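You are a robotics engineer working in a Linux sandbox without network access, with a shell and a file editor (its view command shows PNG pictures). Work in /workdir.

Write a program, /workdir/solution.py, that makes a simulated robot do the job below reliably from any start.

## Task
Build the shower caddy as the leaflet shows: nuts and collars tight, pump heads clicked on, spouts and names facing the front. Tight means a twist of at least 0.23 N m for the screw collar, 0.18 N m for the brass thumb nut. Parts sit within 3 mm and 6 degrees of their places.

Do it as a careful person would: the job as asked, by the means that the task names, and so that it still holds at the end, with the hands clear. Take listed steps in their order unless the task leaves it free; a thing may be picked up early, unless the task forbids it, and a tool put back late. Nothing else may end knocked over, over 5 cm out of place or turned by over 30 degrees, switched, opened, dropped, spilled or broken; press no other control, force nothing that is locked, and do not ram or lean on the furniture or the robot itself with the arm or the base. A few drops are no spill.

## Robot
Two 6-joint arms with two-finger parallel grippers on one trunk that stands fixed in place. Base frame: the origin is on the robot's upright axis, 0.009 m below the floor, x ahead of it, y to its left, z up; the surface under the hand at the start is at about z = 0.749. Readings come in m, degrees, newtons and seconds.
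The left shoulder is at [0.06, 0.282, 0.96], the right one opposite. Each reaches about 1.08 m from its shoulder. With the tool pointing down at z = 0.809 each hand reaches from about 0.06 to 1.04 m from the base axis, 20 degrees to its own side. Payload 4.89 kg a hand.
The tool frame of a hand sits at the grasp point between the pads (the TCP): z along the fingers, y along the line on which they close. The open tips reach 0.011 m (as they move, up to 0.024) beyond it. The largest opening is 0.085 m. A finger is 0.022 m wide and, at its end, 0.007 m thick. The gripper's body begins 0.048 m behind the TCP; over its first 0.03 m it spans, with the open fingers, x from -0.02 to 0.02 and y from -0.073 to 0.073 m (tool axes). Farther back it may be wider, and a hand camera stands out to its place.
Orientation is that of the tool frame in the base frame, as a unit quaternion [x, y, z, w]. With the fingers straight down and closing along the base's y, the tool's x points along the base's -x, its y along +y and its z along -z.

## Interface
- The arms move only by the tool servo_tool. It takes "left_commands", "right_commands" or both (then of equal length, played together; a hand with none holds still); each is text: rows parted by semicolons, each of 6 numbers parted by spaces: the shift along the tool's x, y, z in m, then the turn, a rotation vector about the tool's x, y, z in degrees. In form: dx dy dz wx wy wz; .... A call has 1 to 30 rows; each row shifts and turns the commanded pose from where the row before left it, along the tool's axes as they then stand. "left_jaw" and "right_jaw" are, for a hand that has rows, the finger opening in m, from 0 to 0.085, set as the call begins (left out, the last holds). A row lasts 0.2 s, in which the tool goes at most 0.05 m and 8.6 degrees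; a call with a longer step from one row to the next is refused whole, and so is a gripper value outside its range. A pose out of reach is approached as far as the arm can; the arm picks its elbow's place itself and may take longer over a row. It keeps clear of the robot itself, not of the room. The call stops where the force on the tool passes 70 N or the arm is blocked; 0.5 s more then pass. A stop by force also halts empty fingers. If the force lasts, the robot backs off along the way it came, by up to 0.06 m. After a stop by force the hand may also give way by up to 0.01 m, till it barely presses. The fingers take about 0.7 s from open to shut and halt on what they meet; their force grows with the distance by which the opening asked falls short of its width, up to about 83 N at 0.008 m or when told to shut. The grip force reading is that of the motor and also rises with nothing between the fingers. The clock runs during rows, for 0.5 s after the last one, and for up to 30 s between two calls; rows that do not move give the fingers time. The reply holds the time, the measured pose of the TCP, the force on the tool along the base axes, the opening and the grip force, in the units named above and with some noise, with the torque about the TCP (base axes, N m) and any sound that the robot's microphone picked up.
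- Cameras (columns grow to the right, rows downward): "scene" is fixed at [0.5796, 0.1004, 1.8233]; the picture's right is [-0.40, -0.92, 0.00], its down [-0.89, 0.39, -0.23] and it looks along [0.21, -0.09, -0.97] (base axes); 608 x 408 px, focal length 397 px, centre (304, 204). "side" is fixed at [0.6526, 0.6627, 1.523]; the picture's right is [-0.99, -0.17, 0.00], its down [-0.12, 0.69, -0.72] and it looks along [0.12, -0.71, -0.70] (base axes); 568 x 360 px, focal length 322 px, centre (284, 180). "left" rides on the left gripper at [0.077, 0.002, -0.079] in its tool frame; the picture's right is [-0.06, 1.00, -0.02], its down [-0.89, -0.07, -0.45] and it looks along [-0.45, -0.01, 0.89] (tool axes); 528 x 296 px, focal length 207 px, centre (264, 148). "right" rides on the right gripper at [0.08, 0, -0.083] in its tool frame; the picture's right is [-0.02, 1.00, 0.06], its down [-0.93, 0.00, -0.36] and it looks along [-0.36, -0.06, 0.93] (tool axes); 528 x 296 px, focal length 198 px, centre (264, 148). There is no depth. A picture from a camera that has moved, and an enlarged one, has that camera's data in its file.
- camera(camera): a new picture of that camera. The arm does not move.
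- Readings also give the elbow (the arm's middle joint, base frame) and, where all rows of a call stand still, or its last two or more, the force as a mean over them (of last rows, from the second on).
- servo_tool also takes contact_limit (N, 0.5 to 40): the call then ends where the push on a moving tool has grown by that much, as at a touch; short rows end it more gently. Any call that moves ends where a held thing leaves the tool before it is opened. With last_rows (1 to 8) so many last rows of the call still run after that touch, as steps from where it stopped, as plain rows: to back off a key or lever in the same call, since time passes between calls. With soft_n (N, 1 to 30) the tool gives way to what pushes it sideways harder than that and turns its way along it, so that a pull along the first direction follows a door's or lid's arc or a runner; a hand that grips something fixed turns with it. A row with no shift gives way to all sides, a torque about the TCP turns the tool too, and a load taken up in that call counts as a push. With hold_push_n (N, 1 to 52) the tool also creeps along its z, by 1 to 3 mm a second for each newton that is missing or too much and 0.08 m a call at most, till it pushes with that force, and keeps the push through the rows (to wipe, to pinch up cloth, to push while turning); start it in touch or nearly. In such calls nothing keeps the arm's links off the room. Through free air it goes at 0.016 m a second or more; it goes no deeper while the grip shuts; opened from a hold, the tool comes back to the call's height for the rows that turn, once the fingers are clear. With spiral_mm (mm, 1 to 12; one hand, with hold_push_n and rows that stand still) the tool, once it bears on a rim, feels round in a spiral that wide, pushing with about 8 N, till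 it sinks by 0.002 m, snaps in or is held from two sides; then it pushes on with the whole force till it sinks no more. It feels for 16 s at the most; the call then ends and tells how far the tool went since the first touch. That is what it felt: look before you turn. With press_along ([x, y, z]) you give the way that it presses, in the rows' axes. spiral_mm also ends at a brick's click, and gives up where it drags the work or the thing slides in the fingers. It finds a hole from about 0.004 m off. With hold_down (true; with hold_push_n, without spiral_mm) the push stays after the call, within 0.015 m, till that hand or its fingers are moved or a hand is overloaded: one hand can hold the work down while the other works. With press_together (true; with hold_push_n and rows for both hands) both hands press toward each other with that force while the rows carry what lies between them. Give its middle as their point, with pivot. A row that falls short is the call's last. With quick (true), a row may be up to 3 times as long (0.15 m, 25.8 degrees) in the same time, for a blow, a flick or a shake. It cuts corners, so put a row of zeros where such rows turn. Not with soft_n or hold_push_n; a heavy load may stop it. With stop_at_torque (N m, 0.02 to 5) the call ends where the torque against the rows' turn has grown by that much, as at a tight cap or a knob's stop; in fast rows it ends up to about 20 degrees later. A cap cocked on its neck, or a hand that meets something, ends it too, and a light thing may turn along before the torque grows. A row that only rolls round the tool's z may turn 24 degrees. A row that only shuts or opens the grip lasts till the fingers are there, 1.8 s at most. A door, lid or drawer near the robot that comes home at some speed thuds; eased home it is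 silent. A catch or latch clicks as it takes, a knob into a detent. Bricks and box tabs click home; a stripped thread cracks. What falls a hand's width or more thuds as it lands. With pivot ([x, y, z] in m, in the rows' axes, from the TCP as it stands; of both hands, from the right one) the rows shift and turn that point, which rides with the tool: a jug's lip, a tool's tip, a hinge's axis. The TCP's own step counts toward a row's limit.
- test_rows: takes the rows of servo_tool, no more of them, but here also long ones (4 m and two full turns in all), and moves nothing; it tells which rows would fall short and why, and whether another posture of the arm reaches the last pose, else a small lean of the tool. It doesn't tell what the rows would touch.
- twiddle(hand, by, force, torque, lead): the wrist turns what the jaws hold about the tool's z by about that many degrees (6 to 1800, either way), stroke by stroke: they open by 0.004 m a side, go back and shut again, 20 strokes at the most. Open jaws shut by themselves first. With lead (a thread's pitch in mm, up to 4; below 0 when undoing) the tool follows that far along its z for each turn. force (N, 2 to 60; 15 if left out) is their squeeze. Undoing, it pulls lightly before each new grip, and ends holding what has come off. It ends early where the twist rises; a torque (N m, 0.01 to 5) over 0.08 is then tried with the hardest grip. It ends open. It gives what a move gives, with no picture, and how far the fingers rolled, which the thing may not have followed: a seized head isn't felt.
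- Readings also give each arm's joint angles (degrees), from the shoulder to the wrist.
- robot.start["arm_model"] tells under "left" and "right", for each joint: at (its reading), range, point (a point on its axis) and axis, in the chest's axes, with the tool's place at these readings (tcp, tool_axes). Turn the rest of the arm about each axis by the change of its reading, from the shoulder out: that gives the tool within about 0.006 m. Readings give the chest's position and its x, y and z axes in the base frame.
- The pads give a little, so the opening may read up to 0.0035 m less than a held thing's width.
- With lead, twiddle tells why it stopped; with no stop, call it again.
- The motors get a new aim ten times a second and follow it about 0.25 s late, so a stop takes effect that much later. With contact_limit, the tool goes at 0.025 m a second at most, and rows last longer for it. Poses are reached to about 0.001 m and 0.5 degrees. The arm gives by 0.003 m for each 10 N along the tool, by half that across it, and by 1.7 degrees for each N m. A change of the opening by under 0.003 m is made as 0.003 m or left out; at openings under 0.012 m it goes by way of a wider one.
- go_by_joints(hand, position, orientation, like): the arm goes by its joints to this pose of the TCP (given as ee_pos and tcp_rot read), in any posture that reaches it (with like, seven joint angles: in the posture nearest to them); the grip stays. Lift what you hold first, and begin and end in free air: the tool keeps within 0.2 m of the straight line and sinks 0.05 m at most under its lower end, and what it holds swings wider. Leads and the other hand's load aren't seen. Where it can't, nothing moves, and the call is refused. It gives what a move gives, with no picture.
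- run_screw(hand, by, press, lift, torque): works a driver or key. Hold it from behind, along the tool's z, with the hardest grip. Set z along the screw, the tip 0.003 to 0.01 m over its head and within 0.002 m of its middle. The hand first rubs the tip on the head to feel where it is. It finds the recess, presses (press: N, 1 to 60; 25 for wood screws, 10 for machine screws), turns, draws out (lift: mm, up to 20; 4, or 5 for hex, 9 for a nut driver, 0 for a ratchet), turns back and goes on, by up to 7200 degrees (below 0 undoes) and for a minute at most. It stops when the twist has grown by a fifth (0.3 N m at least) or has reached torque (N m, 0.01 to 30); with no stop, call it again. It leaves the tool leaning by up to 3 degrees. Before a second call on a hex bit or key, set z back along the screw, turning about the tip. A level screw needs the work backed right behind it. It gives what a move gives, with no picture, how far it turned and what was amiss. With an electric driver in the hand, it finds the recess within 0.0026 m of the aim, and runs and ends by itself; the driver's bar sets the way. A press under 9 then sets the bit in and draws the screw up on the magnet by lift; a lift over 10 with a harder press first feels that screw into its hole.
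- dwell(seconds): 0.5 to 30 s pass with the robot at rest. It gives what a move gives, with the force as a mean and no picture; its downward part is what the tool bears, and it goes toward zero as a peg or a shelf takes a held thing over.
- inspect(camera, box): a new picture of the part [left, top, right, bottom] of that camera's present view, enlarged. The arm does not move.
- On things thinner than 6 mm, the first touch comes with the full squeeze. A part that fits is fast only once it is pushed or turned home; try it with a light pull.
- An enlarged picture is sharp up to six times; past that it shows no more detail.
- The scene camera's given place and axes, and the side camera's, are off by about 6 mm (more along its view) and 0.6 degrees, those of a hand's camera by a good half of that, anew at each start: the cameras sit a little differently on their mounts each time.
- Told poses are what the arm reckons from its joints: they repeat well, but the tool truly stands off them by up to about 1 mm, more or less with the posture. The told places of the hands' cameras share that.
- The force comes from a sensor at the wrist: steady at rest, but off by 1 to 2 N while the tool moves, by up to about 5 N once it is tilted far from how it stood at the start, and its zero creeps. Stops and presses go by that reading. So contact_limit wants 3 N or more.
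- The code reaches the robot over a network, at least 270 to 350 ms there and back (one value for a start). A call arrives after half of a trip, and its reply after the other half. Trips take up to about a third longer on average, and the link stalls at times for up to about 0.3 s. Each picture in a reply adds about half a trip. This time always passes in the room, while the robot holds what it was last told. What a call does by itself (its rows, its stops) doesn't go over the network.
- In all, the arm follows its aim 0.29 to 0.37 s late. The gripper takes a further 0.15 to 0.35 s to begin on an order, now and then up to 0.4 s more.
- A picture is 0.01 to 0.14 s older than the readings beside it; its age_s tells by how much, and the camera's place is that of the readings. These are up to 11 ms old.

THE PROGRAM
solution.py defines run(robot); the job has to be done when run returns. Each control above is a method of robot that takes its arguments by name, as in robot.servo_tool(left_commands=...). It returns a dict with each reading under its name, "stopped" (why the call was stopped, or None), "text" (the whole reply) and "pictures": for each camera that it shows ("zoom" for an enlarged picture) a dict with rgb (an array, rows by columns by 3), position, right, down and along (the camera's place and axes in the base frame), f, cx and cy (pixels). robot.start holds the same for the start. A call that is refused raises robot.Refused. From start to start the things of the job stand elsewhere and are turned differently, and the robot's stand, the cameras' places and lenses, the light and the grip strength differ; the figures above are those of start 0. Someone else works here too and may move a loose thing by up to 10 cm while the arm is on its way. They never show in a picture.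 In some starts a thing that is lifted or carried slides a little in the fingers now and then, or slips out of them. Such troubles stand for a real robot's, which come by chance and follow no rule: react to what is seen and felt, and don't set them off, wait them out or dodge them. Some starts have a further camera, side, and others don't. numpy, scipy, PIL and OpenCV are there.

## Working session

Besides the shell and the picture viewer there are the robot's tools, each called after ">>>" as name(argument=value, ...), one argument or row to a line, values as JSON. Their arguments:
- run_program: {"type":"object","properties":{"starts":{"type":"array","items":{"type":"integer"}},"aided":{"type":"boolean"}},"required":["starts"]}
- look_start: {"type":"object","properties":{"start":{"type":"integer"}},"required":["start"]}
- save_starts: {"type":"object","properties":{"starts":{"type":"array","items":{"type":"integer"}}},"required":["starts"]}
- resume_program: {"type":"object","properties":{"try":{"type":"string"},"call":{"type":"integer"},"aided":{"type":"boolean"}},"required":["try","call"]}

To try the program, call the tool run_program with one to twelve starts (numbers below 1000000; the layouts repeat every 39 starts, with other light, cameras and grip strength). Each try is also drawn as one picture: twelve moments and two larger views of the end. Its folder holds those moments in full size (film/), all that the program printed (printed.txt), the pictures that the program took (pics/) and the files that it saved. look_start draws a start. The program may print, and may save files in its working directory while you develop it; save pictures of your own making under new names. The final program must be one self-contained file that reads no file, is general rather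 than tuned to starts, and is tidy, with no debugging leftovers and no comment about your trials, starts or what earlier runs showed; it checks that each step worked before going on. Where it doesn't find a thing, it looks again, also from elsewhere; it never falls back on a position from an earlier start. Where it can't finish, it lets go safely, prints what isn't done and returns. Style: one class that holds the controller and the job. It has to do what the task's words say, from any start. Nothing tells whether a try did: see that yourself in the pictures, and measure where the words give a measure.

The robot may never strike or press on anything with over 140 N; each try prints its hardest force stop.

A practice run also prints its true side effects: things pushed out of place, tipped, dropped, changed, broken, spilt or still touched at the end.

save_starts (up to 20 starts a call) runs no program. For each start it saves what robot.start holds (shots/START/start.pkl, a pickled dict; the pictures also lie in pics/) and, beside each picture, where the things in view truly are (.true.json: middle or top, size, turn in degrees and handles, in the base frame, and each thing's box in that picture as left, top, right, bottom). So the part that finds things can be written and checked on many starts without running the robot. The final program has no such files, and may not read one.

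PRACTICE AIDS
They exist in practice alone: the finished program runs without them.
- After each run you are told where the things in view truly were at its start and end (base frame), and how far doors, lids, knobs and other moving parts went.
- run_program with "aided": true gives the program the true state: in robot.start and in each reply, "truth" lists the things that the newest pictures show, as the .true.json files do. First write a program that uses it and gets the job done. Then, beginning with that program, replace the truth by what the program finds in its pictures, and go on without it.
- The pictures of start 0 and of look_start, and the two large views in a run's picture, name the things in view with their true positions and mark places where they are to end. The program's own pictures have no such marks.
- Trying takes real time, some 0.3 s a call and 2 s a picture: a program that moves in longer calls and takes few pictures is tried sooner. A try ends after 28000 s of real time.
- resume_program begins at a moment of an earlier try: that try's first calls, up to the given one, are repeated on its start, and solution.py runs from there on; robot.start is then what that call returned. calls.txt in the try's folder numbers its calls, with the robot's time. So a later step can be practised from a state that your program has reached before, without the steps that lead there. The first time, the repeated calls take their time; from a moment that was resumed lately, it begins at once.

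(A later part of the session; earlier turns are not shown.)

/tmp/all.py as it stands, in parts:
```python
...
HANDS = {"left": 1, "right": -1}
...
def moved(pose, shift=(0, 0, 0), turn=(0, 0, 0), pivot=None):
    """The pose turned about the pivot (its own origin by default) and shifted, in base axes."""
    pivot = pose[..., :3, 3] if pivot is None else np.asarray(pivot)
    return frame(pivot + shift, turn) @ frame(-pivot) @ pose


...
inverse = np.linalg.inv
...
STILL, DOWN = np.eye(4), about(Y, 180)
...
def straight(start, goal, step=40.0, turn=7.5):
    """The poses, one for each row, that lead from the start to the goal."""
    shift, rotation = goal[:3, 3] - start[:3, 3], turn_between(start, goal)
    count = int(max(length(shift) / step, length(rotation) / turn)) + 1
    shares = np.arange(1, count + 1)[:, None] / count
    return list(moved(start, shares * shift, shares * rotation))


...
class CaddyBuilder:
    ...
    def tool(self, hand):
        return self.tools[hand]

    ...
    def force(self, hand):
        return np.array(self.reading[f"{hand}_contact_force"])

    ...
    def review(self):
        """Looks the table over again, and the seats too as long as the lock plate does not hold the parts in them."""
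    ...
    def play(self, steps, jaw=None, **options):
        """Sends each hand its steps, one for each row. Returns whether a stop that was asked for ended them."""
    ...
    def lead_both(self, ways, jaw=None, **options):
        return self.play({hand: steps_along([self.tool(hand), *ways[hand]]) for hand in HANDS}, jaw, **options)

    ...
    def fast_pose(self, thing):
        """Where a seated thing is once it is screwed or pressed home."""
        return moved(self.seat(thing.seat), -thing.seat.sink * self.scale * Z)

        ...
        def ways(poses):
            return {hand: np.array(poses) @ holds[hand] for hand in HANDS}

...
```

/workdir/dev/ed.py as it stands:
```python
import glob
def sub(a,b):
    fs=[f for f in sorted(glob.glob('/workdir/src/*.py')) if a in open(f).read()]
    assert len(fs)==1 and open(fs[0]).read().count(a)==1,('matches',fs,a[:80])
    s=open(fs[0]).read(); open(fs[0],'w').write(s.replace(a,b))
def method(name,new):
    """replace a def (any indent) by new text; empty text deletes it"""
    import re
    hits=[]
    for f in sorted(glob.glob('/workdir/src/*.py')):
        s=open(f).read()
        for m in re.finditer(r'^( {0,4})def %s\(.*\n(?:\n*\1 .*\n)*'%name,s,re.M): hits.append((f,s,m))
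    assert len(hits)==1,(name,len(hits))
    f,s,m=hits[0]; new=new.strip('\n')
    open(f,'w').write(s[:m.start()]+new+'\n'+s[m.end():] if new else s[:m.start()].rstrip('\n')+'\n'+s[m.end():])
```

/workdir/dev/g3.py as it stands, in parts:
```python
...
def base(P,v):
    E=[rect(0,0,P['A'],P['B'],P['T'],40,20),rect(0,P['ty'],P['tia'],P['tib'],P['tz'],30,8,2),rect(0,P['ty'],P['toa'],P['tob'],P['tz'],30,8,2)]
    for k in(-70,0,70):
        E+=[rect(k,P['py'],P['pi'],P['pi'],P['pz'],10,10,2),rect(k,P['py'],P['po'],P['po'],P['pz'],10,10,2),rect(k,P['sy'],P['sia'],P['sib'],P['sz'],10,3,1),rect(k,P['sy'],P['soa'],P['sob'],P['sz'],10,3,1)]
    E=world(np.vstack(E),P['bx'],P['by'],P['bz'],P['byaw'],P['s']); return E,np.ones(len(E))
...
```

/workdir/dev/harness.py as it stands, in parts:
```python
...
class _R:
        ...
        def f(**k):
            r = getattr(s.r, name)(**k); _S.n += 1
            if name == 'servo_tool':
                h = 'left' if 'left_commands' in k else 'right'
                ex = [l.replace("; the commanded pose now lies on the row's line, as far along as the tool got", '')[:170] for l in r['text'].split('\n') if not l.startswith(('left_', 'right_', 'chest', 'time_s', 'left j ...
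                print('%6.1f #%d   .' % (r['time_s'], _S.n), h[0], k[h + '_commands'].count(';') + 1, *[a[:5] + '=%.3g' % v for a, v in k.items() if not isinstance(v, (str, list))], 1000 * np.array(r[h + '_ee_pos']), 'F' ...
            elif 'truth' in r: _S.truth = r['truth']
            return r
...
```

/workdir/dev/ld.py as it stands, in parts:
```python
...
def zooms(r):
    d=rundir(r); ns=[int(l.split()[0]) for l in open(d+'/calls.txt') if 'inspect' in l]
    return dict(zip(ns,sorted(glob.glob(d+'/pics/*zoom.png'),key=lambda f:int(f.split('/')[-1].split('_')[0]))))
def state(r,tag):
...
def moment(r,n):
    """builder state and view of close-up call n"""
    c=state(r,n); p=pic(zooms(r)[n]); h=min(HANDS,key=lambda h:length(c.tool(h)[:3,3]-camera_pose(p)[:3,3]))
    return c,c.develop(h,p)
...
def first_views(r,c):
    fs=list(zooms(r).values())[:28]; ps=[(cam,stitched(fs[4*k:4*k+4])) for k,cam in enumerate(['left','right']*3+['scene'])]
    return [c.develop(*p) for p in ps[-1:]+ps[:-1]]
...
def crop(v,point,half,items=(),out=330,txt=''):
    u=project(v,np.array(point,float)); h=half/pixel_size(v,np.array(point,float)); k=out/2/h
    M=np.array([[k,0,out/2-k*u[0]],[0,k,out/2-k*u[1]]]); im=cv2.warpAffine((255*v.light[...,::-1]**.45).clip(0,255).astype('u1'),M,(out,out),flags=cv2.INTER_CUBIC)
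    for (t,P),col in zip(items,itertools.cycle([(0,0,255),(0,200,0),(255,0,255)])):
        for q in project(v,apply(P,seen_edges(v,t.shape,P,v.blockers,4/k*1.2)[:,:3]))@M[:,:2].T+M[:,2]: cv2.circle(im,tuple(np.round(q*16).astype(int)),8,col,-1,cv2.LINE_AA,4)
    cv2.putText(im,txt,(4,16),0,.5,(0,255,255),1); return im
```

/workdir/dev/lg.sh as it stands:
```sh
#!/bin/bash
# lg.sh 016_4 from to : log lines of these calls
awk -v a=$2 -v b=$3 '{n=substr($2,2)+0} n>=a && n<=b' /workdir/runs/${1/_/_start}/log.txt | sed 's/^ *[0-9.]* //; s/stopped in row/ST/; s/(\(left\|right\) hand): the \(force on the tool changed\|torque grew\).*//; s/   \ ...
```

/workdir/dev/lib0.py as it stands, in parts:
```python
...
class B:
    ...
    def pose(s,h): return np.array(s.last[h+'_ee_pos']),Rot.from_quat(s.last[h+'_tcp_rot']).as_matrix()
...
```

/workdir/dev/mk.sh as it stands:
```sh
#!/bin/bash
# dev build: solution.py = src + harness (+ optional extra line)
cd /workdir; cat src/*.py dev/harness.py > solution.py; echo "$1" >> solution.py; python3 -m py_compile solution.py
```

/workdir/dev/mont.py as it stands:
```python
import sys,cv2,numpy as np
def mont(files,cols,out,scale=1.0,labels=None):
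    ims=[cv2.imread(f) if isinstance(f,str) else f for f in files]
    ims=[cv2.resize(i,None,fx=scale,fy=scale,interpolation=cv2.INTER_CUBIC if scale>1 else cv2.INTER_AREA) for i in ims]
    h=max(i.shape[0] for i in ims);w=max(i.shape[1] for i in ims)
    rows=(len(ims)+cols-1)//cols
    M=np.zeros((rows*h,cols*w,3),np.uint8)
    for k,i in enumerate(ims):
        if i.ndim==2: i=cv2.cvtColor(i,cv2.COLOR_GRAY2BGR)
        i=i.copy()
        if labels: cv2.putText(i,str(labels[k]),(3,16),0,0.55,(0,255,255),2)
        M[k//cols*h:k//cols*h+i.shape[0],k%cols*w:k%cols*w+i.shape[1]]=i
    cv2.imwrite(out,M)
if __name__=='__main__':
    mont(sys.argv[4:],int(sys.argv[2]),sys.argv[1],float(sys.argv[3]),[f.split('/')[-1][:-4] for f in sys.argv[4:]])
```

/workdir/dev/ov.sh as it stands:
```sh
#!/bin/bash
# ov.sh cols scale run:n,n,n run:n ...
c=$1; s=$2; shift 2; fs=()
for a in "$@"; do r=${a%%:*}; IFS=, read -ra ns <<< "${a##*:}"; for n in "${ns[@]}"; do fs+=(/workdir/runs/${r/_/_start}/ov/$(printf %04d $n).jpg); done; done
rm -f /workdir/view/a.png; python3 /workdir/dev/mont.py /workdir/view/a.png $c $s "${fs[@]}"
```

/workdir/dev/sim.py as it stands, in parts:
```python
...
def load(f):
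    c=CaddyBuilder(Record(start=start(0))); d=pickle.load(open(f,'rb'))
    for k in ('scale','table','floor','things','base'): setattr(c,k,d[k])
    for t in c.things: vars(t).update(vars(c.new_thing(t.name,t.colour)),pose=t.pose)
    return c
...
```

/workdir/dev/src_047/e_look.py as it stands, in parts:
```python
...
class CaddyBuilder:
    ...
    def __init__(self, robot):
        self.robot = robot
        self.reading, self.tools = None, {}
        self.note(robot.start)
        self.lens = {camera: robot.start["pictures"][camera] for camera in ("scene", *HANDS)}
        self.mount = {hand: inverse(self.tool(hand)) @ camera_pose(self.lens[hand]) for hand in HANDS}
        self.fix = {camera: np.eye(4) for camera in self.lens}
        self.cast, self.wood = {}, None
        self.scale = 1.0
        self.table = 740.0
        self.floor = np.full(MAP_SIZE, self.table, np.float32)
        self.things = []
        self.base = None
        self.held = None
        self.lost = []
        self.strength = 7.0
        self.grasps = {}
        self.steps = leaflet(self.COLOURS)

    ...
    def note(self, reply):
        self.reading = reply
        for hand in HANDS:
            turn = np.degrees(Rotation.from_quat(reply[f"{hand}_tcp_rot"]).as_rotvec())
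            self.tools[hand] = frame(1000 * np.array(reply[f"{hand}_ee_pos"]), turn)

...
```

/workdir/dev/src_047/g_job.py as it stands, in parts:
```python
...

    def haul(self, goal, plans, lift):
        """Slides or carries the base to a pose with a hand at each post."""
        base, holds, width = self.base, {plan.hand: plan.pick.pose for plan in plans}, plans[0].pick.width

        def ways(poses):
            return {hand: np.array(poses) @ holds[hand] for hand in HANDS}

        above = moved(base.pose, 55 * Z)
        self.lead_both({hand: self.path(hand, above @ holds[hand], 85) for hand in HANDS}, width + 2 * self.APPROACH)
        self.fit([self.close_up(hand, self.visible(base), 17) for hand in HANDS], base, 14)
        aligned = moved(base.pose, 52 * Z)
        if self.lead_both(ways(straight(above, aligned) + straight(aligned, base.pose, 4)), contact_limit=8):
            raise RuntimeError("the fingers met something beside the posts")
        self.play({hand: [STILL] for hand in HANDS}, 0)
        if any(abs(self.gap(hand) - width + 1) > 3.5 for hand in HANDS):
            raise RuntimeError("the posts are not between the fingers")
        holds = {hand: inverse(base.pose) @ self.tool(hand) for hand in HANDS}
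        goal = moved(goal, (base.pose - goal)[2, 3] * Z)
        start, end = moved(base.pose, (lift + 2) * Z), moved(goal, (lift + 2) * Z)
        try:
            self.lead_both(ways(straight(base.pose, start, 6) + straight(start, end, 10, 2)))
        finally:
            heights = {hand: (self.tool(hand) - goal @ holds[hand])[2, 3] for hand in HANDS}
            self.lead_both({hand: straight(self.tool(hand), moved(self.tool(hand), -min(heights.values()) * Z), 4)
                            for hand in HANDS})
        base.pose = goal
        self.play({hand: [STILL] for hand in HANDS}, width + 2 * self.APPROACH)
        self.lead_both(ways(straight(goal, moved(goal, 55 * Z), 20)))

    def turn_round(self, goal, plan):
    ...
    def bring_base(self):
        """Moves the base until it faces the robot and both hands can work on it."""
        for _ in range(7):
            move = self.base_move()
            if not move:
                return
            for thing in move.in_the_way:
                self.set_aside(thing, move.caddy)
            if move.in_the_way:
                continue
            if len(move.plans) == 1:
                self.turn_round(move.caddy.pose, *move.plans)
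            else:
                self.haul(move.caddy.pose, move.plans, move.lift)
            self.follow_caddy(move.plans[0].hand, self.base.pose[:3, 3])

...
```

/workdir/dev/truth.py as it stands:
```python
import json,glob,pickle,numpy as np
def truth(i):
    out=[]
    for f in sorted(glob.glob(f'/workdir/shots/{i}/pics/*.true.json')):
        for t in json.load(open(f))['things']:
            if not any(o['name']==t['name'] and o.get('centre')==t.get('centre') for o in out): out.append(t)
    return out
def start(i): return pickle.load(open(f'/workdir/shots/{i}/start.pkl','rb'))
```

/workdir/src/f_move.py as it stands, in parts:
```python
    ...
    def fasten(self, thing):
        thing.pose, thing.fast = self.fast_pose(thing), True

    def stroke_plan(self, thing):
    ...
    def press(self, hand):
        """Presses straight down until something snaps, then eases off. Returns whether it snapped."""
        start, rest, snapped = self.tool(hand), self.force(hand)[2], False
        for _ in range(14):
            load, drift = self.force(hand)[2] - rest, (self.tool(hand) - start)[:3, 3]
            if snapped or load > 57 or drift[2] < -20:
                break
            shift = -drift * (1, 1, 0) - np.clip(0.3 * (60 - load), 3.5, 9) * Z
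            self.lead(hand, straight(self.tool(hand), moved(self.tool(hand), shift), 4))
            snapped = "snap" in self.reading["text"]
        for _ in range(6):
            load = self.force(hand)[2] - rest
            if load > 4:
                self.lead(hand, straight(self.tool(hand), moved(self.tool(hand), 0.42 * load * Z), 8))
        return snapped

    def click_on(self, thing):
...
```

View /workdir/runs/050_start216/film.png

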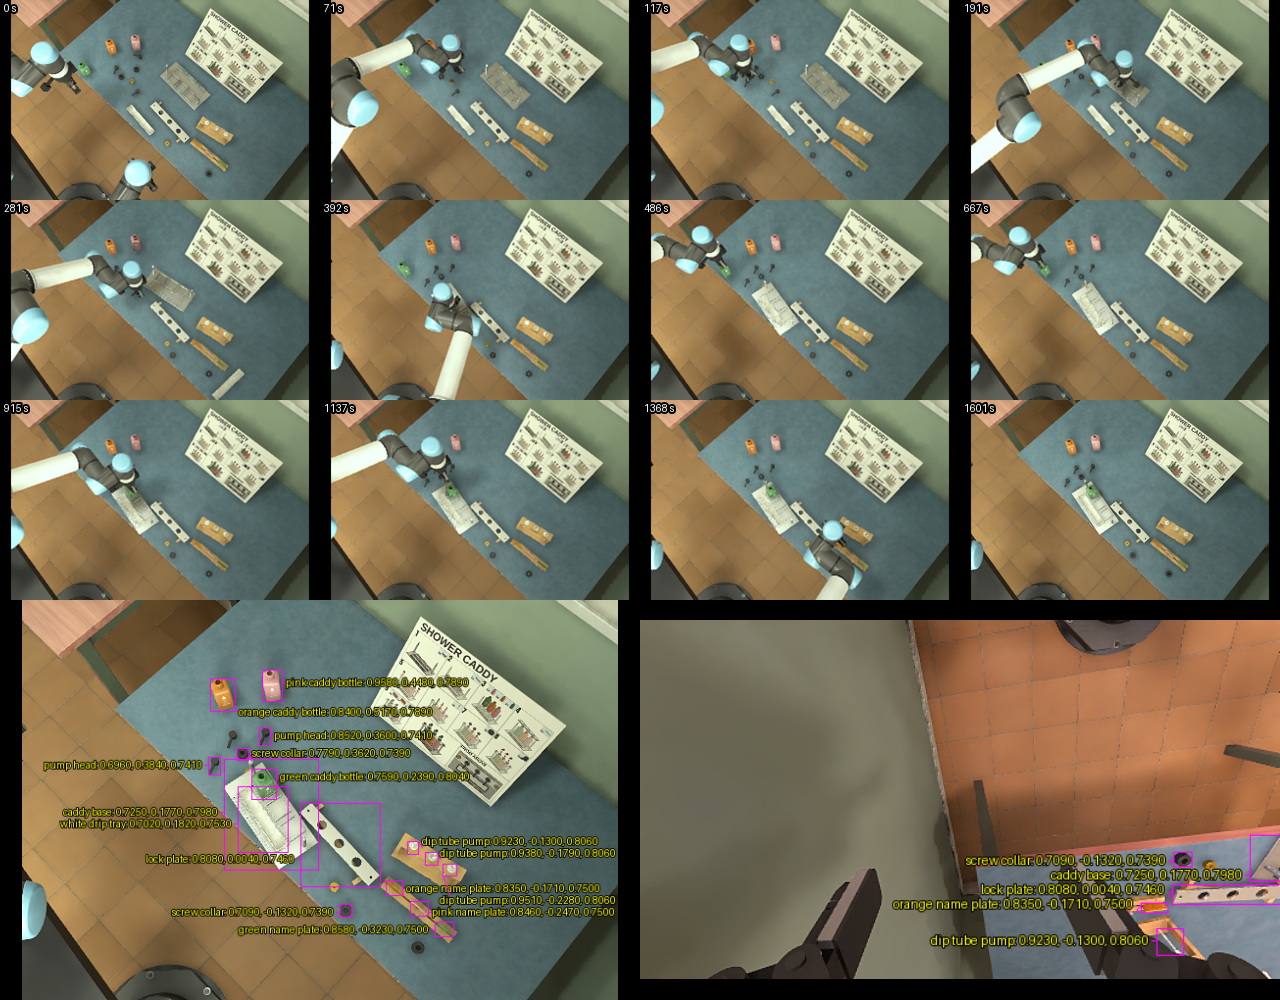

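```bash
cd /workdir/dev; ./lg.sh 050_216 115 146 230; ./ov.sh 2 0.8 050_216:118,119,140,142
```

```text
#115 l 3 [864.6 367.3 798.8] F [0.3 -0.4 -0.5] T 0.05 0.03 -0.02 gap 30.7 0 e62 s13
#115 BASE [924. 140.9 731. ] h-76.0 t0.0 -> ('[700. 180. 731.3] h-90.0 t0.0', [], [('left', np.int64(-5)), ('right', np.int64(-40))], np.float64(42.46052802893405))
#116 l 30 left_=0.041 right=0.041 [920.1 260.9 888. ] F [0.1 0.2 -0.2] T -0.03 0.0 0.0 gap 40.9 0 e42 s16
#117 l 1 left_=0.041 right=0.041 [920.1 261.1 888.1] F [0. -0.1 0. ] T 0.0 -0.01 0.01 gap 40.9 0 e42 s16
#119 fit base light 0.82 [923.5 140.5 731.9] h-76.1 t0.0 moved [-0.6 -0.5 0.9] [0. -0. -0.1] [118, 119]
#120 l 15 conta=8 [919. 259.8 834. ] F [0.4 0. 0.3] T -0.02 0.03 0.02 gap 40.9 0 e46 s16
#121 l 1 left_=0 right=0 [919. 259.8 834.1] F [0.2 0.2 0.8] T -0.02 0.08 -0.01 gap 11.9 61 e46 s16
#122 l 30 [733.5 296.4 877.4] F [0.8 -1.9 -7.5] T -0.14 0.04 -0.01 gap 11.9 62 e92 s-0
#123 l 1 [725.2 297.2 877.5] F [-0.6 -3.9 -6.9] T 0.17 -0.09 0.0 gap 11.9 62 e93 s-1
#124 l 11 [725.6 295.9 846. ] F [-5.1 -6.3 16.6] T 0.24 0.2 -0.06 gap 11.9 61 e95 s-1
#125 l 1 left_=0.041 right=0.041 [726. 296. 846.3] F [0.4 -0.5 -0.5] T 0.06 0.03 0.01 gap 41.5 0 e94 s-0
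#126 l 3 [723.2 299.1 877.4] F [-0.2 0.1 -0.4] T -0.02 -0.06 -0.01 gap 41.5 0 e93 s-1
#127 r 28 [418.1 -598. 1102.9] F [1.1 0.8 0.5] T -0.12 0.16 -0.02 gap 41.2 0 e109 s-46
#128 l 11 [699.9 180.7 991.8] F [1.1 -0.1 -0.5] T 0.01 0.12 0.0 gap 41.5 0 e88 s10
#129 FOLLOW [12.5 0.4 0. ] [0. -0. -1.5]
#129 BASE [712.5 180.4 731.9] h-91.5 t0.0 -> None
#129 == STEP tray None [0. -25.1 6. ] real 524 cpu 92
#129 HOVER tray light [816. -408. 731.3] h0.0 t0.0 right tilt 0 closing 90 270 at [0. 0. 14.8] cost 1
#130 l 18 [421.1 601.2 1099.5] F [0.6 -0.9 0.3] T 0.11 0.04 0.0 gap 41.5 0 e109 s-47
#131 r 20 right=0.0474 [756.4 -469.2 858.9] F [1.3 1. 0. ] T -0.15 0.19 0.0 gap 47.3 0 e85 s-15
#133 r 4 [815.1 -407.8 860.5] F [-0.3 0.1 0.5] T -0.03 -0.05 -0.01 gap 47.3 0 e73 s-9
#134 fit tray light 0.94 [815.7 -408.3 731.2] h-0.2 t0.0 moved [-0.3 -0.3 -0.1] [0. -0. -0.2] [134, 132]
#135 r 5 [816. -409. 786.6] F [0.5 1.1 1. ] T -0.17 0.08 0.01 gap 47.3 0 e75 s-9
#136 r 6 conta=6 [814.8 -408.1 767.6] F [0.9 0.9 0.4] T -0.12 0.15 -0.01 gap 47.3 0 e76 s-9
#136 feel False [-0.9 0.2 1. ]
#137 fit tray light 0.88 [815.9 -408.3 731.3] h-0.2 t0.0 moved [0.2 -0. 0.1] [0. 0. -0.1] [137]
#138 r 1 right=0.0289 [814.9 -408.3 767.7] F [0.9 0.5 0.4] T -0.08 0.14 -0.01 gap 33.6 30 e76 s-9
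#139 r 24 [629.5 181.3 790. ] F [0.4 1. -0.1] T -0.15 0.05 0.0 gap 33.6 30 e56 s-51
#141 r 4 [688.9 179.9 790.5] F [-0.5 1. 2.6] T 0.12 0.03 0.02 gap 33.1 30 e43 s-54
#142 grip tray 0.84 foot [-0.1 0.2 -0. ] [0. -0.2 0. ]
#142 fit base light 0.57 [717.2 178.1 731.8] h-92.9 t0.0 moved [4.7 -2.3 -0.1] [0. 0. -1.4] [142, 140]
#143 r 1 [694.6 178.5 785.4] F [-1.2 1.6 7.2] T 0.13 -0.02 0.04 gap 33.1 29 e40 s-53
#144 r 7 conta=4 [695.1 178.4 785.3] F [-0.2 0.8 0.7] T -0.07 -0.01 0.02 gap 33.1 29 e40 s-53 ST 3 
#144 feel True [1. 0. 12.6]
#145 r 7 conta=8 [694.7 178. 785.3] F [-0.4 0.4 2.8] T -0.22 0.04 0.0 gap 33.1 30 e40 s-53 ST 4 
#145 feel True [-0.4 -0.4 12.6]
#146 r 2 [694.7 179.4 786.8] F [0.4 1.1 0.4] T -0.16 0.06 -0.01 gap 33.1 30 e40 s-53
```

```bash
cd /workdir/dev; python3 - <<'E'
from ld import *
z=zooms('050_216'); ims=[cv2.resize(cv2.imread(z[n]),None,fx=1.3,fy=1.3) for n in (86,129)]
ks=[k for k in z if k>200][:60]; print(ks)
cv2.imwrite('/workdir/view/b.png',np.hstack(ims))
E
```

```text
[201, 205, 207, 212, 214, 248, 250, 284, 286, 319, 327, 328, 329, 330, 331, 332, 333, 334, 336, 337, 338, 339, 340, 341, 342, 343, 345, 346, 347, 348, 349, 350, 351, 352, 354, 355, 356, 357, 359, 361, 363, 365, 370, 372, 405, 407, 441, 443, 480, 488, 489, 490, 491, 492, 493, 494, 495, 497, 498, 499]
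```

View /workdir/view/b.png

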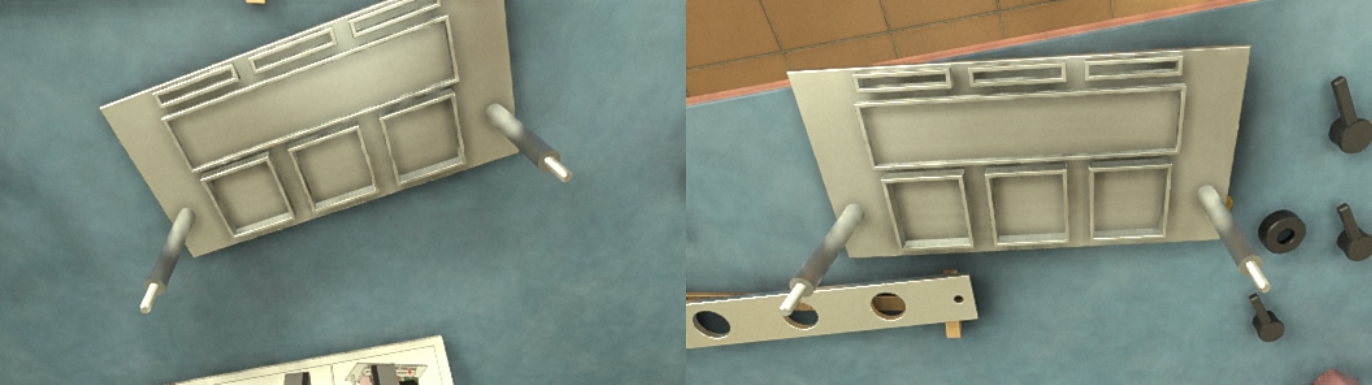

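```bash
cd /workdir/dev; python3 - <<'E'
from ld import *
c=state('050_216','first')
for t in c.things: print(t.name,t.colour,t.pose[:3,3].round())
vs=first_views('050_216',c)
ims=[crop(v,(790,290,735),130,[(t,t.pose) for t in c.things if t.name in('nut','collar','head')],out=420) for v in (vs[0],vs[1],vs[3])]
cv2.imwrite('/workdir/view/b.png',np.hstack(ims))
E
./lg.sh 050_216 0 33 170 | grep -v "^#[0-9]* [lr] [0-9]"
```

```text
base light [1004.  100.  731.]
plate light [807.   4. 742.]
tray light [703. 111. 731.]
rack wood [ 937. -179.  731.]
bottle green [653. 506. 731.]
bottle orange [840. 517. 731.]
bottle pink [957. 449. 731.]
name green [ 857. -323.  736.]
name orange [ 833. -166.  736.]
name pink [ 846. -247.  736.]
pump light [ 937. -179.  740.]
pump light [ 952. -228.  740.]
pump light [ 924. -130.  740.]
collar dark [778. 362. 730.]
collar dark [ 780. -313.  731.]
collar dark [867. 341. 730.]
head dark [792. 421. 730.]
head dark [931. 384. 730.]
head dark [791. 239. 730.]
nut brass [725. -70. 731.]
nut brass [805. 303. 730.]
#32 LOOK s=0.9280 z=730.5 missing []
#32 BASE [1004. 100.4 730.5] h91.7 t0.0 -> ('[932. 240. 730.5] h105.7 t0.0', ['collar', 'head'], [('left', np.int64(-15)), ('right', np.int64(-45))], np.float64(42.712417
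#32 STOP [708. -132. 730.5] h0.0 t0.0
#32 HOVER collar dark [866.7 341.5 729.8] h0.5 t0.0 left tilt 0 closing 90 60 at [0. 0. 7.4] cost 0
```

View /workdir/view/b.png

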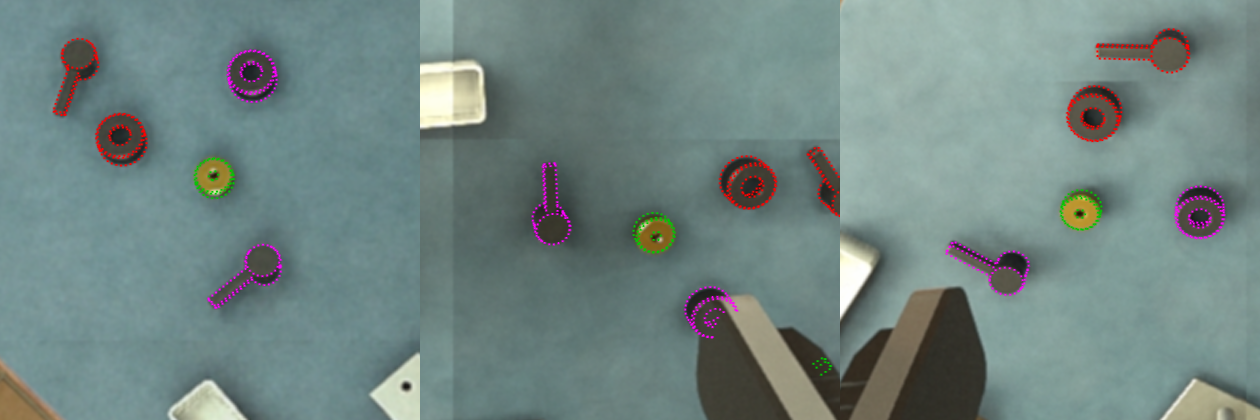

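```bash
cd /workdir/dev; python3 - <<'E'
from ld import *
ims=[]
for n in (34,60,72,104,111,118):
    c,v=moment('050_216',n)
    ims.append(crop(v,(790,300,735),110,[(t,t.pose) for t in c.things if t.name in('nut',)],out=330,txt=str(n)))
cv2.imwrite('/workdir/view/b.png',np.vstack([np.hstack(ims[:3]),np.hstack(ims[3:])]))
fs=sorted(glob.glob('/workdir/runs/050_start216/film/*'))
print(fs[:8])
a=[cv2.resize(cv2.imread(f)[100:240,170:370],None,fx=1.65,fy=1.65,interpolation=cv2.INTER_CUBIC) for f in fs[1:7]]
cv2.imwrite('/workdir/view/a.png',np.vstack([np.hstack(a[:3]),np.hstack(a[3:])]))
E
```

```text
['/workdir/runs/050_start216/film/00_0s.png', '/workdir/runs/050_start216/film/01_71s.png', '/workdir/runs/050_start216/film/02_117s.png', '/workdir/runs/050_start216/film/03_191s.png', '/workdir/runs/050_start216/film/04_281s.png', '/workdir/runs/050_start216/film/05_392s.png', '/workdir/runs/050_start216/film/06_486s.png', '/workdir/runs/050_start216/film/07_667s.png']
```

View /workdir/view/b.png

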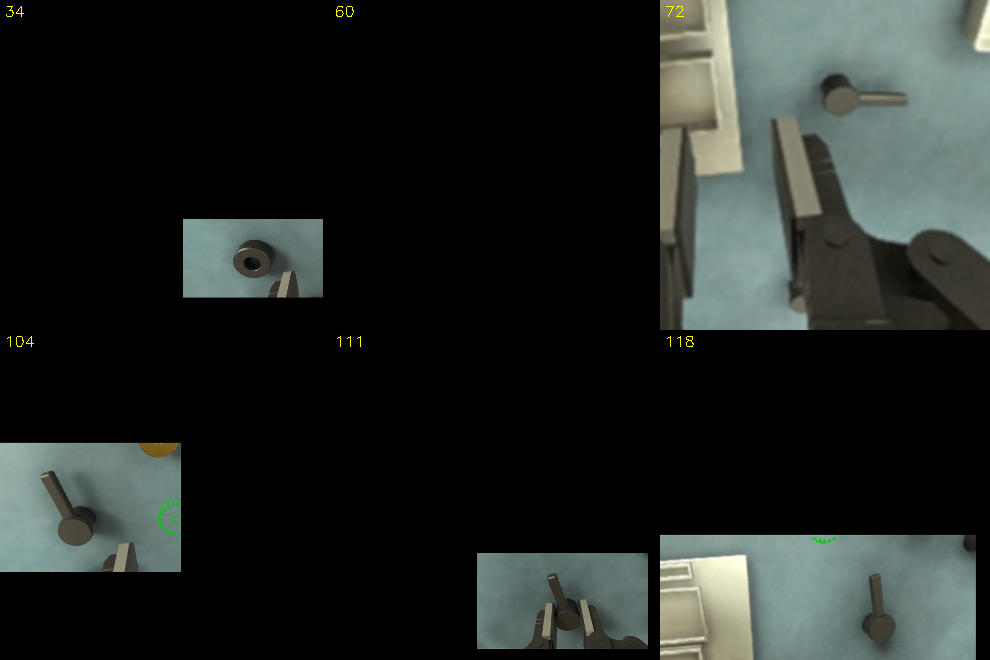

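```bash
cd /workdir/dev; python3 - <<'E'
import re,glob
o=[]
for d in sorted(glob.glob('/workdir/runs/0[2-5]*_start*/log.txt')):
    L=[l for l in open(d) if '   . ' in l]
    for i,l in enumerate(L):
        if 'left_=0 right=0 ' in l:
            j=next((j for j in range(i+1,len(L)) if 'left_=' in L[j]),None)
            if j is None: continue
            z=lambda l:float(re.search(r'\[(.*?)\]',l)[1].split()[2]); f=lambda l:float(re.search(r'F \[(.*?)\]',l)[1].split()[2])
            o.append((round(z(L[j-1])-z(l),1),round(f(L[j-1])),round(z(L[i+1])-z(l))))
print(sorted(o))
E
./lg.sh 050_214 0 900 150 | grep -v "^#[0-9]* [lr] [0-9]" | grep -n "!!!\|STEP" | cut -c1-110
```

```text
[(-3.7, -13, -4), (-1.7, -9, -2), (-1.3, -8, -1), (-1.2, -13, -2), (-1.2, -5, -1), (-1.0, -7, -1), (-0.9, -10, -2), (-0.9, -3, -1), (-0.8, -7, -1), (-0.7, -5, -1), (-0.6, -7, -1), (-0.6, -5, -1), (-0.5, -7, -1), (-0.5, -5, 0), (-0.5, -4, 0), (-0.4, -7, 0), (-0.3, -7, 0), (-0.3, -7, 0), (-0.3, -6, 0), (-0.3, -4, 0), (-0.3, -2, 0), (-0.2, -9, -1), (-0.2, -8, 0), (-0.2, -7, 0), (-0.2, -7, 0), (-0.2, -6, 0), (-0.2, -3, 0), (-0.1, -7, 0), (-0.1, -5, 0), (-0.1, -5, 0), (-0.1, -5, 0), (-0.1, -4, 0), (0.0, -6, 0), (0.0, -4, 0), (0.0, -4, 0), (0.0, -3, 0), (0.1, -6, 0), (0.1, -6, 0), (0.1, -5, 0), (0.1, -4, 0), (0.1, -3, 0), (0.2, -7, 0), (0.2, -6, 0), (0.2, -2, 0), (0.3, -5, 0), (0.3, -5, 0), (0.3, -2, 0), (0.4, -4, 1), (0.4, -3, 0), (0.4, -3, 1), (0.5, -9, 0), (0.5, -8, -1), (0.5, -8, 0), (0.5, -5, 0), (0.6, -6, 1), (0.6, -5, 43), (0.6, -2, 1), (0.8, -8, 0), (0.9, -9, 0), (0.9, -6, 43), (1.0, -4, 1), (1.1, -12, -4), (1.2, -4, 1), (1.9, -1, 44), (1.9, 0, 2), (2.3, -4, 44), (2.8, -2, 45), (3.3, -3, 46), (3.4, 9, 5), (3.8, 5, 46), (3.9, 1, 44), (7.2, 18, 8), (9.9, 34, 18), (9.9, 35, 18), (11.3, 37, 18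), (11.9, 17, 43)]
3:#32 == STEP tray None [0. -25.1 6. ] real 73 cpu 23
13:#51 == STEP bottle green [-70. 28. 6.] real 134 cpu 26
22:#69 == STEP bottle orange [0. 28. 6.] real 186 cpu 29
31:#87 == STEP bottle pink [70. 28. 6.] real 236 cpu 31
105:#194 !!! insert RuntimeError('the bottle does not go in')
110:#234 == STEP bottle pink [70. 28. 6.] real 699 cpu 46
119:#250 == STEP plate None [0. 28. 106.] real 753 cpu 48
129:#270 == STEP nut None [-126. 28. 118.] real 804 cpu 50
144:#323 == STEP nut None [126. 28. 118.] real 1027 cpu 54
160:#385 == STEP pump None [-70. 28. 25.5] real 1386 cpu 57
169:#403 == STEP pump None [0. 28. 25.5] real 1437 cpu 61
178:#421 == STEP pump None [70. 28. 25.5] real 1486 cpu 64
187:#439 == STEP collar None [-70. 28. 127.6] real 1534 cpu 66
202:#481 == STEP collar None [0. 28. 127.6] real 1732 cpu 70
217:#522 == STEP collar None [70. 28. 127.6] real 1947 cpu 73
232:#565 == STEP head None [-70. 28. 162.] real 2178 cpu 77
252:#622 !!! click_on RuntimeError('the head does not click on')
255:#656 == STEP head None [-70. 28. 162.] real 2502 cpu 83
258:#672 !!! click_on RuntimeError('the head does not click on')
261:#706 == STEP head None [-70. 28. 162.] real 2629 cpu 87
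264:#723 !!! click_on RuntimeError('the head does not click on')
267:#757 == STEP head None [-70. 28. 162.] real 2761 cpu 91
270:#773 !!! click_on RuntimeError('the head does not click on')
273:#807 == STEP head None [-70. 28. 162.] real 2888 cpu 95
276:#824 !!! click_on RuntimeError('the head does not click on')
279:#858 == STEP head None [-70. 28. 162.] real 3016 cpu 99
282:#875 !!! click_on RuntimeError('the head does not click on')
```

```bash
cd /workdir/dev; python3 - <<'E'
import re,glob
for d in sorted(glob.glob('/workdir/runs/0[2-5]*_start*/log.txt')):
    L=[l for l in open(d) if '   . ' in l or 'FOLLOW' in l]
    for i,l in enumerate(L):
        if 'left_=0 right=0 ' in l:
            j=next((j for j in range(i+1,len(L)) if 'left_=' in L[j]),None)
            if j is None: continue
            z=lambda l:float(re.search(r'\[(.*?)\]',l)[1].split()[2])
            if z(L[j-1])-z(l)>3: print(d.split('/')[-2],l.split()[1],round(z(L[j-1])-z(l),1),next((x.strip() for x in L[j:] if 'FOLLOW' in x),''))
E
./lg.sh 050_214 574 622 190 | cut -c1-190
```

```text
021_start33 #50 3.8 123.5 #58 FOLLOW [-0.6  1.4 -0. ] [0.  0.  0.2]
028_start72 #50 3.3 121.9 #58 FOLLOW [ 2.9 -0.  -0. ] [ 0.  -0.   0.6]
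030_start37 #37 9.9 85.9 #44 FOLLOW [40.4  0.7 -0. ] [ 0.  -0.  -1.3]
030_start37 #49 3.4 121.4 #56 FOLLOW [ 9.2  0.3 -0. ] [ 0.  -0.   0.1]
033_start37 #37 9.9 87.5 #44 FOLLOW [40.3 -0.4  0. ] [ 0.  -0.  -1.8]
033_start37 #49 11.3 122.8 #56 FOLLOW [21.5 -1.1 -0. ] [ 0.  -0.  -4.6]
037_start138 #364 3.9 796.1 #372 FOLLOW [ 4.1 -1.8 -0. ] [ 0.  -0.  -0.6]
050_start216 #121 11.9 335.4 #129 FOLLOW [12.5  0.4  0. ] [ 0.  -0.  -1.5]
050_start217 #37 7.2 86.9 #44 FOLLOW [15.   7.9 -0. ] [ 0.  -0.  -1.6]
#574 l 23 [908.6 160.3 967.4] F [-1.2 -0.5 -0.4] T 0.08 -0.17 0.03 gap 25.5 45 e47 s-2
#576 l 4 [895.4 101.8 969.5] F [0.6 0.6 0.3] T -0.06 0.11 -0.02 gap 25.3 46 e44 s1
#577 grip head 0.62 foot [-0. -0.4 -0.1] [0.2 -0.4 0.7]
#577 fit pump light 0.64 [901.6 101.3 778.3] h-90.0 t0.0 moved [0.8 0.1 0. ] [0. 0. -0.] [575]
#578 l 1 [897.2 103. 962.2] F [-0.6 -0.1 1.4] T 0.04 -0.01 0.02 gap 25.3 45 e44 s2
#579 l 5 conta=4 [896.8 102.4 958.5] F [0.8 0.7 2.3] T -0.08 0.11 -0.01 gap 25.3 45 e45 s2 ST 5 
#579 feel True [0.1 -0. 4.5]
#580 l 3 conta=8 [897.2 102.2 958.4] F [0.1 0.3 9.1] T -0.04 0.12 0.01 gap 25.3 45 e45 s2
#580 feel False [0.4 -0.2 4.4]
#581 l 2 [896.6 102. 958.5] F [1.1 0.2 6.3] T 0.06 0.06 0.03 gap 25.3 45 e45 s2
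#582 l 3 conta=4 [896.7 102.4 958.5] F [0.6 -0.5 2. ] T 0.1 0.08 0.03 gap 25.3 45 e45 s2 ST 3 
#582 feel True [0.2 -0. 4.5]
#583 l 3 conta=8 [896.6 102.2 958.4] F [0.1 -0.3 2.1] T 0.07 0.03 0.02 gap 25.3 44 e44 s2 ST 3 
#583 feel True [-0.1 -0.2 4.4]
#584 l 2 [895.9 103.3 959.6] F [0. -0.6 0.1] T 0.11 0.01 0.01 gap 25.3 44 e44 s2
#585 l 3 conta=4 [897. 103.2 958.7] F [-0.1 -0.2 1.7] T 0.07 0.06 0.02 gap 25.3 45 e44 s2 ST 3 
#585 feel True [0.3 0.1 4.7]
#586 l 3 conta=8 [896.9 103.2 958.6] F [-0.2 -0.4 2. ] T 0.1 0.06 0.03 gap 25.3 45 e45 s2 ST 3 
#586 feel True [-0.1 0. 4.6]
#587 l 2 [896.1 102.5 960.4] F [-0.5 -0.2 0.9] T 0.06 -0.02 0.01 gap 25.3 45 e44 s2
#588 l 4 conta=4 [895.6 102.8 958.5] F [0. -0.3 1.2] T 0.04 -0.04 0.03 gap 25.3 44 e45 s2 ST 4 
#588 feel True [-0.4 -0.1 4.5]
#589 l 3 conta=8 [896. 102.6 958.4] F [-1.1 -0.1 7.8] T 0.06 -0.05 0.04 gap 25.3 45 e45 s2
#589 feel False [0.4 -0.2 4.4]
#590 l 2 [896.4 101.8 958.6] F [-1. 0.1 4.3] T 0.09 -0.01 0.04 gap 25.3 44 e44 s2
#591 l 3 conta=4 [896.4 102. 958.6] F [-0.3 -0.1 1.3] T 0.05 0.03 0.01 gap 25.3 44 e44 s2 ST 3 
#591 feel True [-0.5 0.4 4.6]
#592 l 3 conta=8 [896.3 102.2 954.1] F [-0.6 -0.3 2.2] T 0.02 -0.06 0.0 gap 25.3 44 e44 s2
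#592 feel False [-0.1 0.2 0.1]
#592 SEEK True [-0.6 -0.3 -0.9] [-0.2 0.4 -0.2]
#593 l 3 [896.6 100.9 951.8] F [-1.2 -0.9 12.2] T -0.06 -0.08 -0.01 gap 25.3 43 e45 s2
#594 l 3 [896.5 101.3 949.1] F [-1.1 -3.6 23.2] T -0.13 -0.17 0.05 gap 25.3 44 e46 s2
#595 l 3 [896.2 102.1 948.8] F [-1.7 -3.9 35.1] T -0.23 -0.22 0.01 gap 25.3 44 e47 s2
#596 l 3 [896.5 102.1 948.5] F [-2.8 -3.9 47.7] T -0.22 -0.26 0.0 gap 25.3 44 e48 s2
#597 l 2 [896.5 102. 948.3] F [-3.2 -3.4 55.5] T -0.25 -0.25 0.0 gap 25.3 43 e48 s2
#598 l 1 [896.4 102. 948.2] F [-3. -4.6 59.3] T -0.32 -0.32 0.0 gap 25.3 43 e49 s2
#599 l 3 [896.6 102.1 948.5] F [0.8 -4.6 23. ] T -0.38 -0.14 0.07 gap 25.3 44 e47 s2
#600 l 2 [896.7 101.9 948.7] F [0.3 -3.5 11. ] T -0.36 -0.05 0.05 gap 25.3 43 e46 s2
#601 l 1 [897.1 102.7 949.2] F [-0.4 -3.1 4.5] T -0.34 -0.03 0.05 gap 25.3 43 e46 s2
#602 l 1 left_=0.0343 [897.1 102.7 949.2] F [-0.3 -0.4 1. ] T 0.07 0.0 0.02 gap 34.5 0 e45 s2
#603 l 3 [896.3 103.5 986.6] F [0.4 0. 0.3] T 0.01 0.07 -0.02 gap 34.5 0 e41 s2
#605 l 4 [907.1 162.4 986.8] F [0.2 -0.3 0.9] T 0.05 0.05 0.01 gap 34.5 0 e45 s-2
#606 fit head dark 0.48 [901.3 101.7 920.6] h-90.5 t0.0 moved [-0.2 0.7 -4.3] [0. -0. -0.9] [604, 606]
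#607 l 5 left_=0 [926.2 156.5 997.3] F [-0.7 -0.7 0.7] T 0.11 -0.06 0.03 gap 0.0 59 e36 s-13
#609 l 4 [906. 99.6 998.4] F [-0.3 0.3 0.6] T -0.03 -0.01 0.0 gap 0.0 59 e37 s-8
#610 fit head dark 0.65 [902.6 100.8 919.2] h-90.5 t0.1 moved [1.2 -0.9 -1.4] [0. -0. 0.] [610, 608]
#611 l 3 [906.2 99.4 973.1] F [-0.7 -0.1 1. ] T 0.05 -0.05 0.02 gap 0.0 59 e40 s-9
#612 l 7 conta=4 [906.8 99.3 965.9] F [-0.3 -0.2 0.8] T 0.05 0.0 0.02 gap 0.0 59 e40 s-9 heard: snap ST 7 
#612 feel True [0.2 0.1 5.5]
#613 l 3 [906.8 99.5 964.6] F [-0.9 0.8 12. ] T -0.05 0.01 0.0 gap 0.0 64 e41 s-9
#614 l 3 [906.6 99.3 964.3] F [-0.6 1.6 25. ] T -0.02 0.06 -0.01 gap 0.0 64 e42 s-9
#615 l 3 [906.8 99.2 964.3] F [-1. 2.1 38.6] T -0.01 0.06 0.0 gap 0.0 64 e42 s-9
#616 l 2 [907.1 99.1 964.2] F [-1.6 2.2 47.7] T 0.03 0.09 0.0 gap 0.0 64 e43 s-9
#617 l 1 [906.8 99.5 964.1] F [-1. 1.2 53.7] T 0.04 0.12 -0.01 gap 0.0 64 e43 s-9
#618 l 1 [907. 99.2 964. ] F [-1.4 2. 59.9] T 0.08 0.2 0.0 gap 0.0 64 e43 s-9
#619 l 4 [907.5 99.3 964.2] F [-2. 1.5 22.8] T -0.04 0.02 -0.02 gap 0.0 64 e41 s-9
#620 l 2 [907.1 99.4 964.5] F [-0.7 0.9 9.4] T -0.02 -0.02 0.0 gap 0.0 64 e41 s-9
#621 l 1 [907. 99.5 964.6] F [-0.7 0.8 4.5] T -0.04 -0.05 0.0 gap 0.0 63 e41 s-9
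#622 l 3 [906.9 99.3 992.5] F [-0.7 -0.1 0.7] T 0.05 -0.07 0.01 gap 0.0 59 e37 s-9
#622 !!! click_on RuntimeError('the head does not click on')
```

```bash
cd /workdir/dev; grep -ho "heard: [a-z ,]*" ../runs/0[2-5]*/log.txt | sed 's/ stopped.*//; s/ left hand.*//; s/ right hand.*//' | sort | uniq -c; grep -n "    def " ../src/e_look.py | awk -F'[ (]+' '{printf "%s%s ", $1, $3}'; echo; sed -n '/    def review/,/    def [a-q,s-z]/p' ../src/e_look.py; grep "LOOK" ../runs/050_start216/log.txt ../runs/050_start213/log.txt | cut -c1-130
```

```text
    195 heard: snap
     28 heard: thud
      6 heard: thud, thud
16:__init__ 37:note 43:tool 46:gap 49:force 52:twist 55:enlarge 58:develop 79:overview 86:close_up 100:survey 111:new_thing 120:resting 128:others 131:explained 139:unexplained 156:table_top 159:blobs 171:match 178:settle 187:lift 200:rolled 212:borne 218:sightings 234:plausible 239:spot 263:adopt 270:screens 277:racked 281:fit 299:level 307:lose 315:correct 325:landmark 329:find_caddy 340:look_from 348:peer_at 367:locate 374:visible 379:lettered 391:read_name 398:map_floor 416:taken 423:missing 432:known 435:aim_at_fingers 449:find_base 468:gauge 488:calibrate 497:unpack 503:place 520:first_look 540:review 551:recount 563:exposed 568:examine 
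    def review(self):
        """Looks the table over again, and the seats too as long as the lock plate does not hold the parts in them."""
        views = self.survey()
        self.find_caddy(views, self.base.pose[:3, 3])
        self.recount(views, [thing for thing in self.others(self.base) if not thing.seat])
        if not self.missing() and self.landmark() is self.base:
            self.recount(views, [thing for thing in self.things
                                 if thing.seat and self.exposed(views[0], thing, thing.pose, 0.5)])
        if not self.missing():
            self.map_floor(views)

    def recount(self, views, things):
        """Forgets those of the things that are not where they were, and looks for all that is missing."""
        for thing in things:
            screens = self.screens(thing, thing.pose)
            clear, _ = refine(views, thing, thing.pose, (2, 2, 0.3, 0.1, 0.1, 2), others=screens)
            if clear < (0.3 if thing.seat else 0.4):
                self.lose(thing, thing.pose)
        for group in self.missing():
            for thing in group:
                thing.astray = thing.name != "rack"
            self.spot(views, group)

    def exposed(self, view, thing, pose, share):
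../runs/050_start216/log.txt:  25.3 #32 LOOK s=0.9280 z=730.5 missing []
../runs/050_start216/log.txt: 744.8 #361 LOOK s=0.9280 z=734.9 missing []
../runs/050_start216/log.txt: 987.2 #518 LOOK s=0.9280 z=736.3 missing [('head', 'dark'), ('nut', 'brass')]
../runs/050_start216/log.txt:1263.0 #632 LOOK s=0.9280 z=736.7 missing [('head', 'dark'), ('nut', 'brass')]
../runs/050_start216/log.txt:1416.8 #696 LOOK s=0.9280 z=737.2 missing [('head', 'dark'), ('nut', 'brass')]
../runs/050_start216/log.txt:1531.2 #753 LOOK s=0.9280 z=737.5 missing [('head', 'dark'), ('nut', 'brass')]
../runs/050_start213/log.txt:  25.0 #32 LOOK s=0.9256 z=744.1 missing []
../runs/050_start213/log.txt: 172.6 #95 LOOK s=0.9256 z=744.4 missing []
../runs/050_start213/log.txt:1538.2 #733 LOOK s=0.9256 z=744.8 missing [('name', 'orange')]
../runs/050_start213/log.txt:1640.0 #789 LOOK s=0.9256 z=744.8 missing [('name', 'orange')]
../runs/050_start213/log.txt:1739.8 #825 LOOK s=0.9256 z=744.8 missing []
```

```bash
cd /workdir/dev; cat > p44.py <<'E'
from ed import *
sub('''        self.reading, self.tools = None, {}
''','''        self.reading, self.tools, self.snapped = None, {}, False
''')
sub('''        self.reading = reply
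''','''        self.reading = reply
        self.snapped |= any("heard" in line and "snap" in line for line in reply["text"].splitlines())
''')
sub('''        start, rest, snapped = self.tool(hand), self.force(hand)[2], False
''','''        start, rest = self.tool(hand), self.force(hand)[2]
''')
sub("if snapped or load > 57","if self.snapped or load > 57")
sub('''            snapped = "snap" in self.reading["text"]
''','')
sub('''        return snapped
''','''        return self.snapped
''')
sub("Presses straight down until something snaps, then eases off. Returns whether it snapped.","Presses straight down until a snap has been heard, then eases off. Returns whether it has.")
sub('''        thing.pose, thing.fast = self.fast_pose(thing), True
''','''        thing.pose, thing.fast, self.snapped = self.fast_pose(thing), True, False
''')
sub('''    def haul(self, goal, plans, lift):
''','''    def shift_base(self, holds, goal, lift):
        """Moves the base, which both hands hold, to a pose. Returns how far above the table it comes to rest."""
        def heights():
            return [(self.tool(hand) - goal @ holds[hand])[2, 3] for hand in HANDS]

        start, end = moved(self.base.pose, (lift + 2) * Z), moved(goal, (lift + 2) * Z)
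        way = np.array(straight(self.base.pose, start, 6) + straight(start, end, 10, 2))
        try:
            self.lead_both({hand: way @ holds[hand] for hand in HANDS})
        finally:
            self.lead_both({hand: straight(self.tool(hand), moved(self.tool(hand), -min(heights()) * Z), 4)
                            for hand in HANDS})
        self.base.pose = goal
        return max(heights())

    def haul(self, goal, plans, lift):
''')
sub('''        holds = {hand: inverse(base.pose) @ self.tool(hand) for hand in HANDS}
        goal = moved(goal, (base.pose - goal)[2, 3] * Z)
        start, end = moved(base.pose, (lift + 2) * Z), moved(goal, (lift + 2) * Z)
        try:
            self.lead_both(ways(straight(base.pose, start, 6) + straight(start, end, 10, 2)))
        finally:
            heights = {hand: (self.tool(hand) - goal @ holds[hand])[2, 3] for hand in HANDS}
            self.lead_both({hand: straight(self.tool(hand), moved(self.tool(hand), -min(heights.values()) * Z), 4)
                            for hand in HANDS})
        base.pose = goal
        self.play({hand: [STILL] for hand in HANDS}, width + 2 * self.APPROACH)
        self.lead_both(ways(straight(goal, moved(goal, 55 * Z), 20)))
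''','''        origin, holds = base.pose, {hand: inverse(base.pose) @ self.tool(hand) for hand in HANDS}
        perched = self.shift_base(holds, moved(goal, (origin - goal)[2, 3] * Z), lift) > 6 and lift
        if perched:
            self.shift_base(holds, origin, lift + 10)
        self.play({hand: [STILL] for hand in HANDS}, width + 2 * self.APPROACH)
        self.lead_both(ways(straight(base.pose, moved(base.pose, 55 * Z), 20)))
        if perched:
            raise RuntimeError("something lies where the base is to stand")
''')
sub('''            if move.in_the_way:
                continue
''','''            if move.in_the_way:
                self.review()
                continue
''')
E
python3 p44.py; python3 - <<'E'
import pickle
s=pickle.load(open('/workdir/shots/0/start.pkl','rb')); print([k for k in s if 'left' not in k and 'right' not in k], repr(s.get('text'))[:60])
E
./mk.sh '
def run(robot):
    c = resumed(robot, "050_216", 118)
    c.steps = c.steps[:2]
    c.first_look = lambda: None
    c.build()
'
```

```text
['stopped', 'text', 'time_s', 'chest position', 'chest axes', 'pictures', 'arm_model'] 'time_s: 0.0\nleft_ee_pos: [0.5925, 0.2871, 1.0732]\nleft_tc
```

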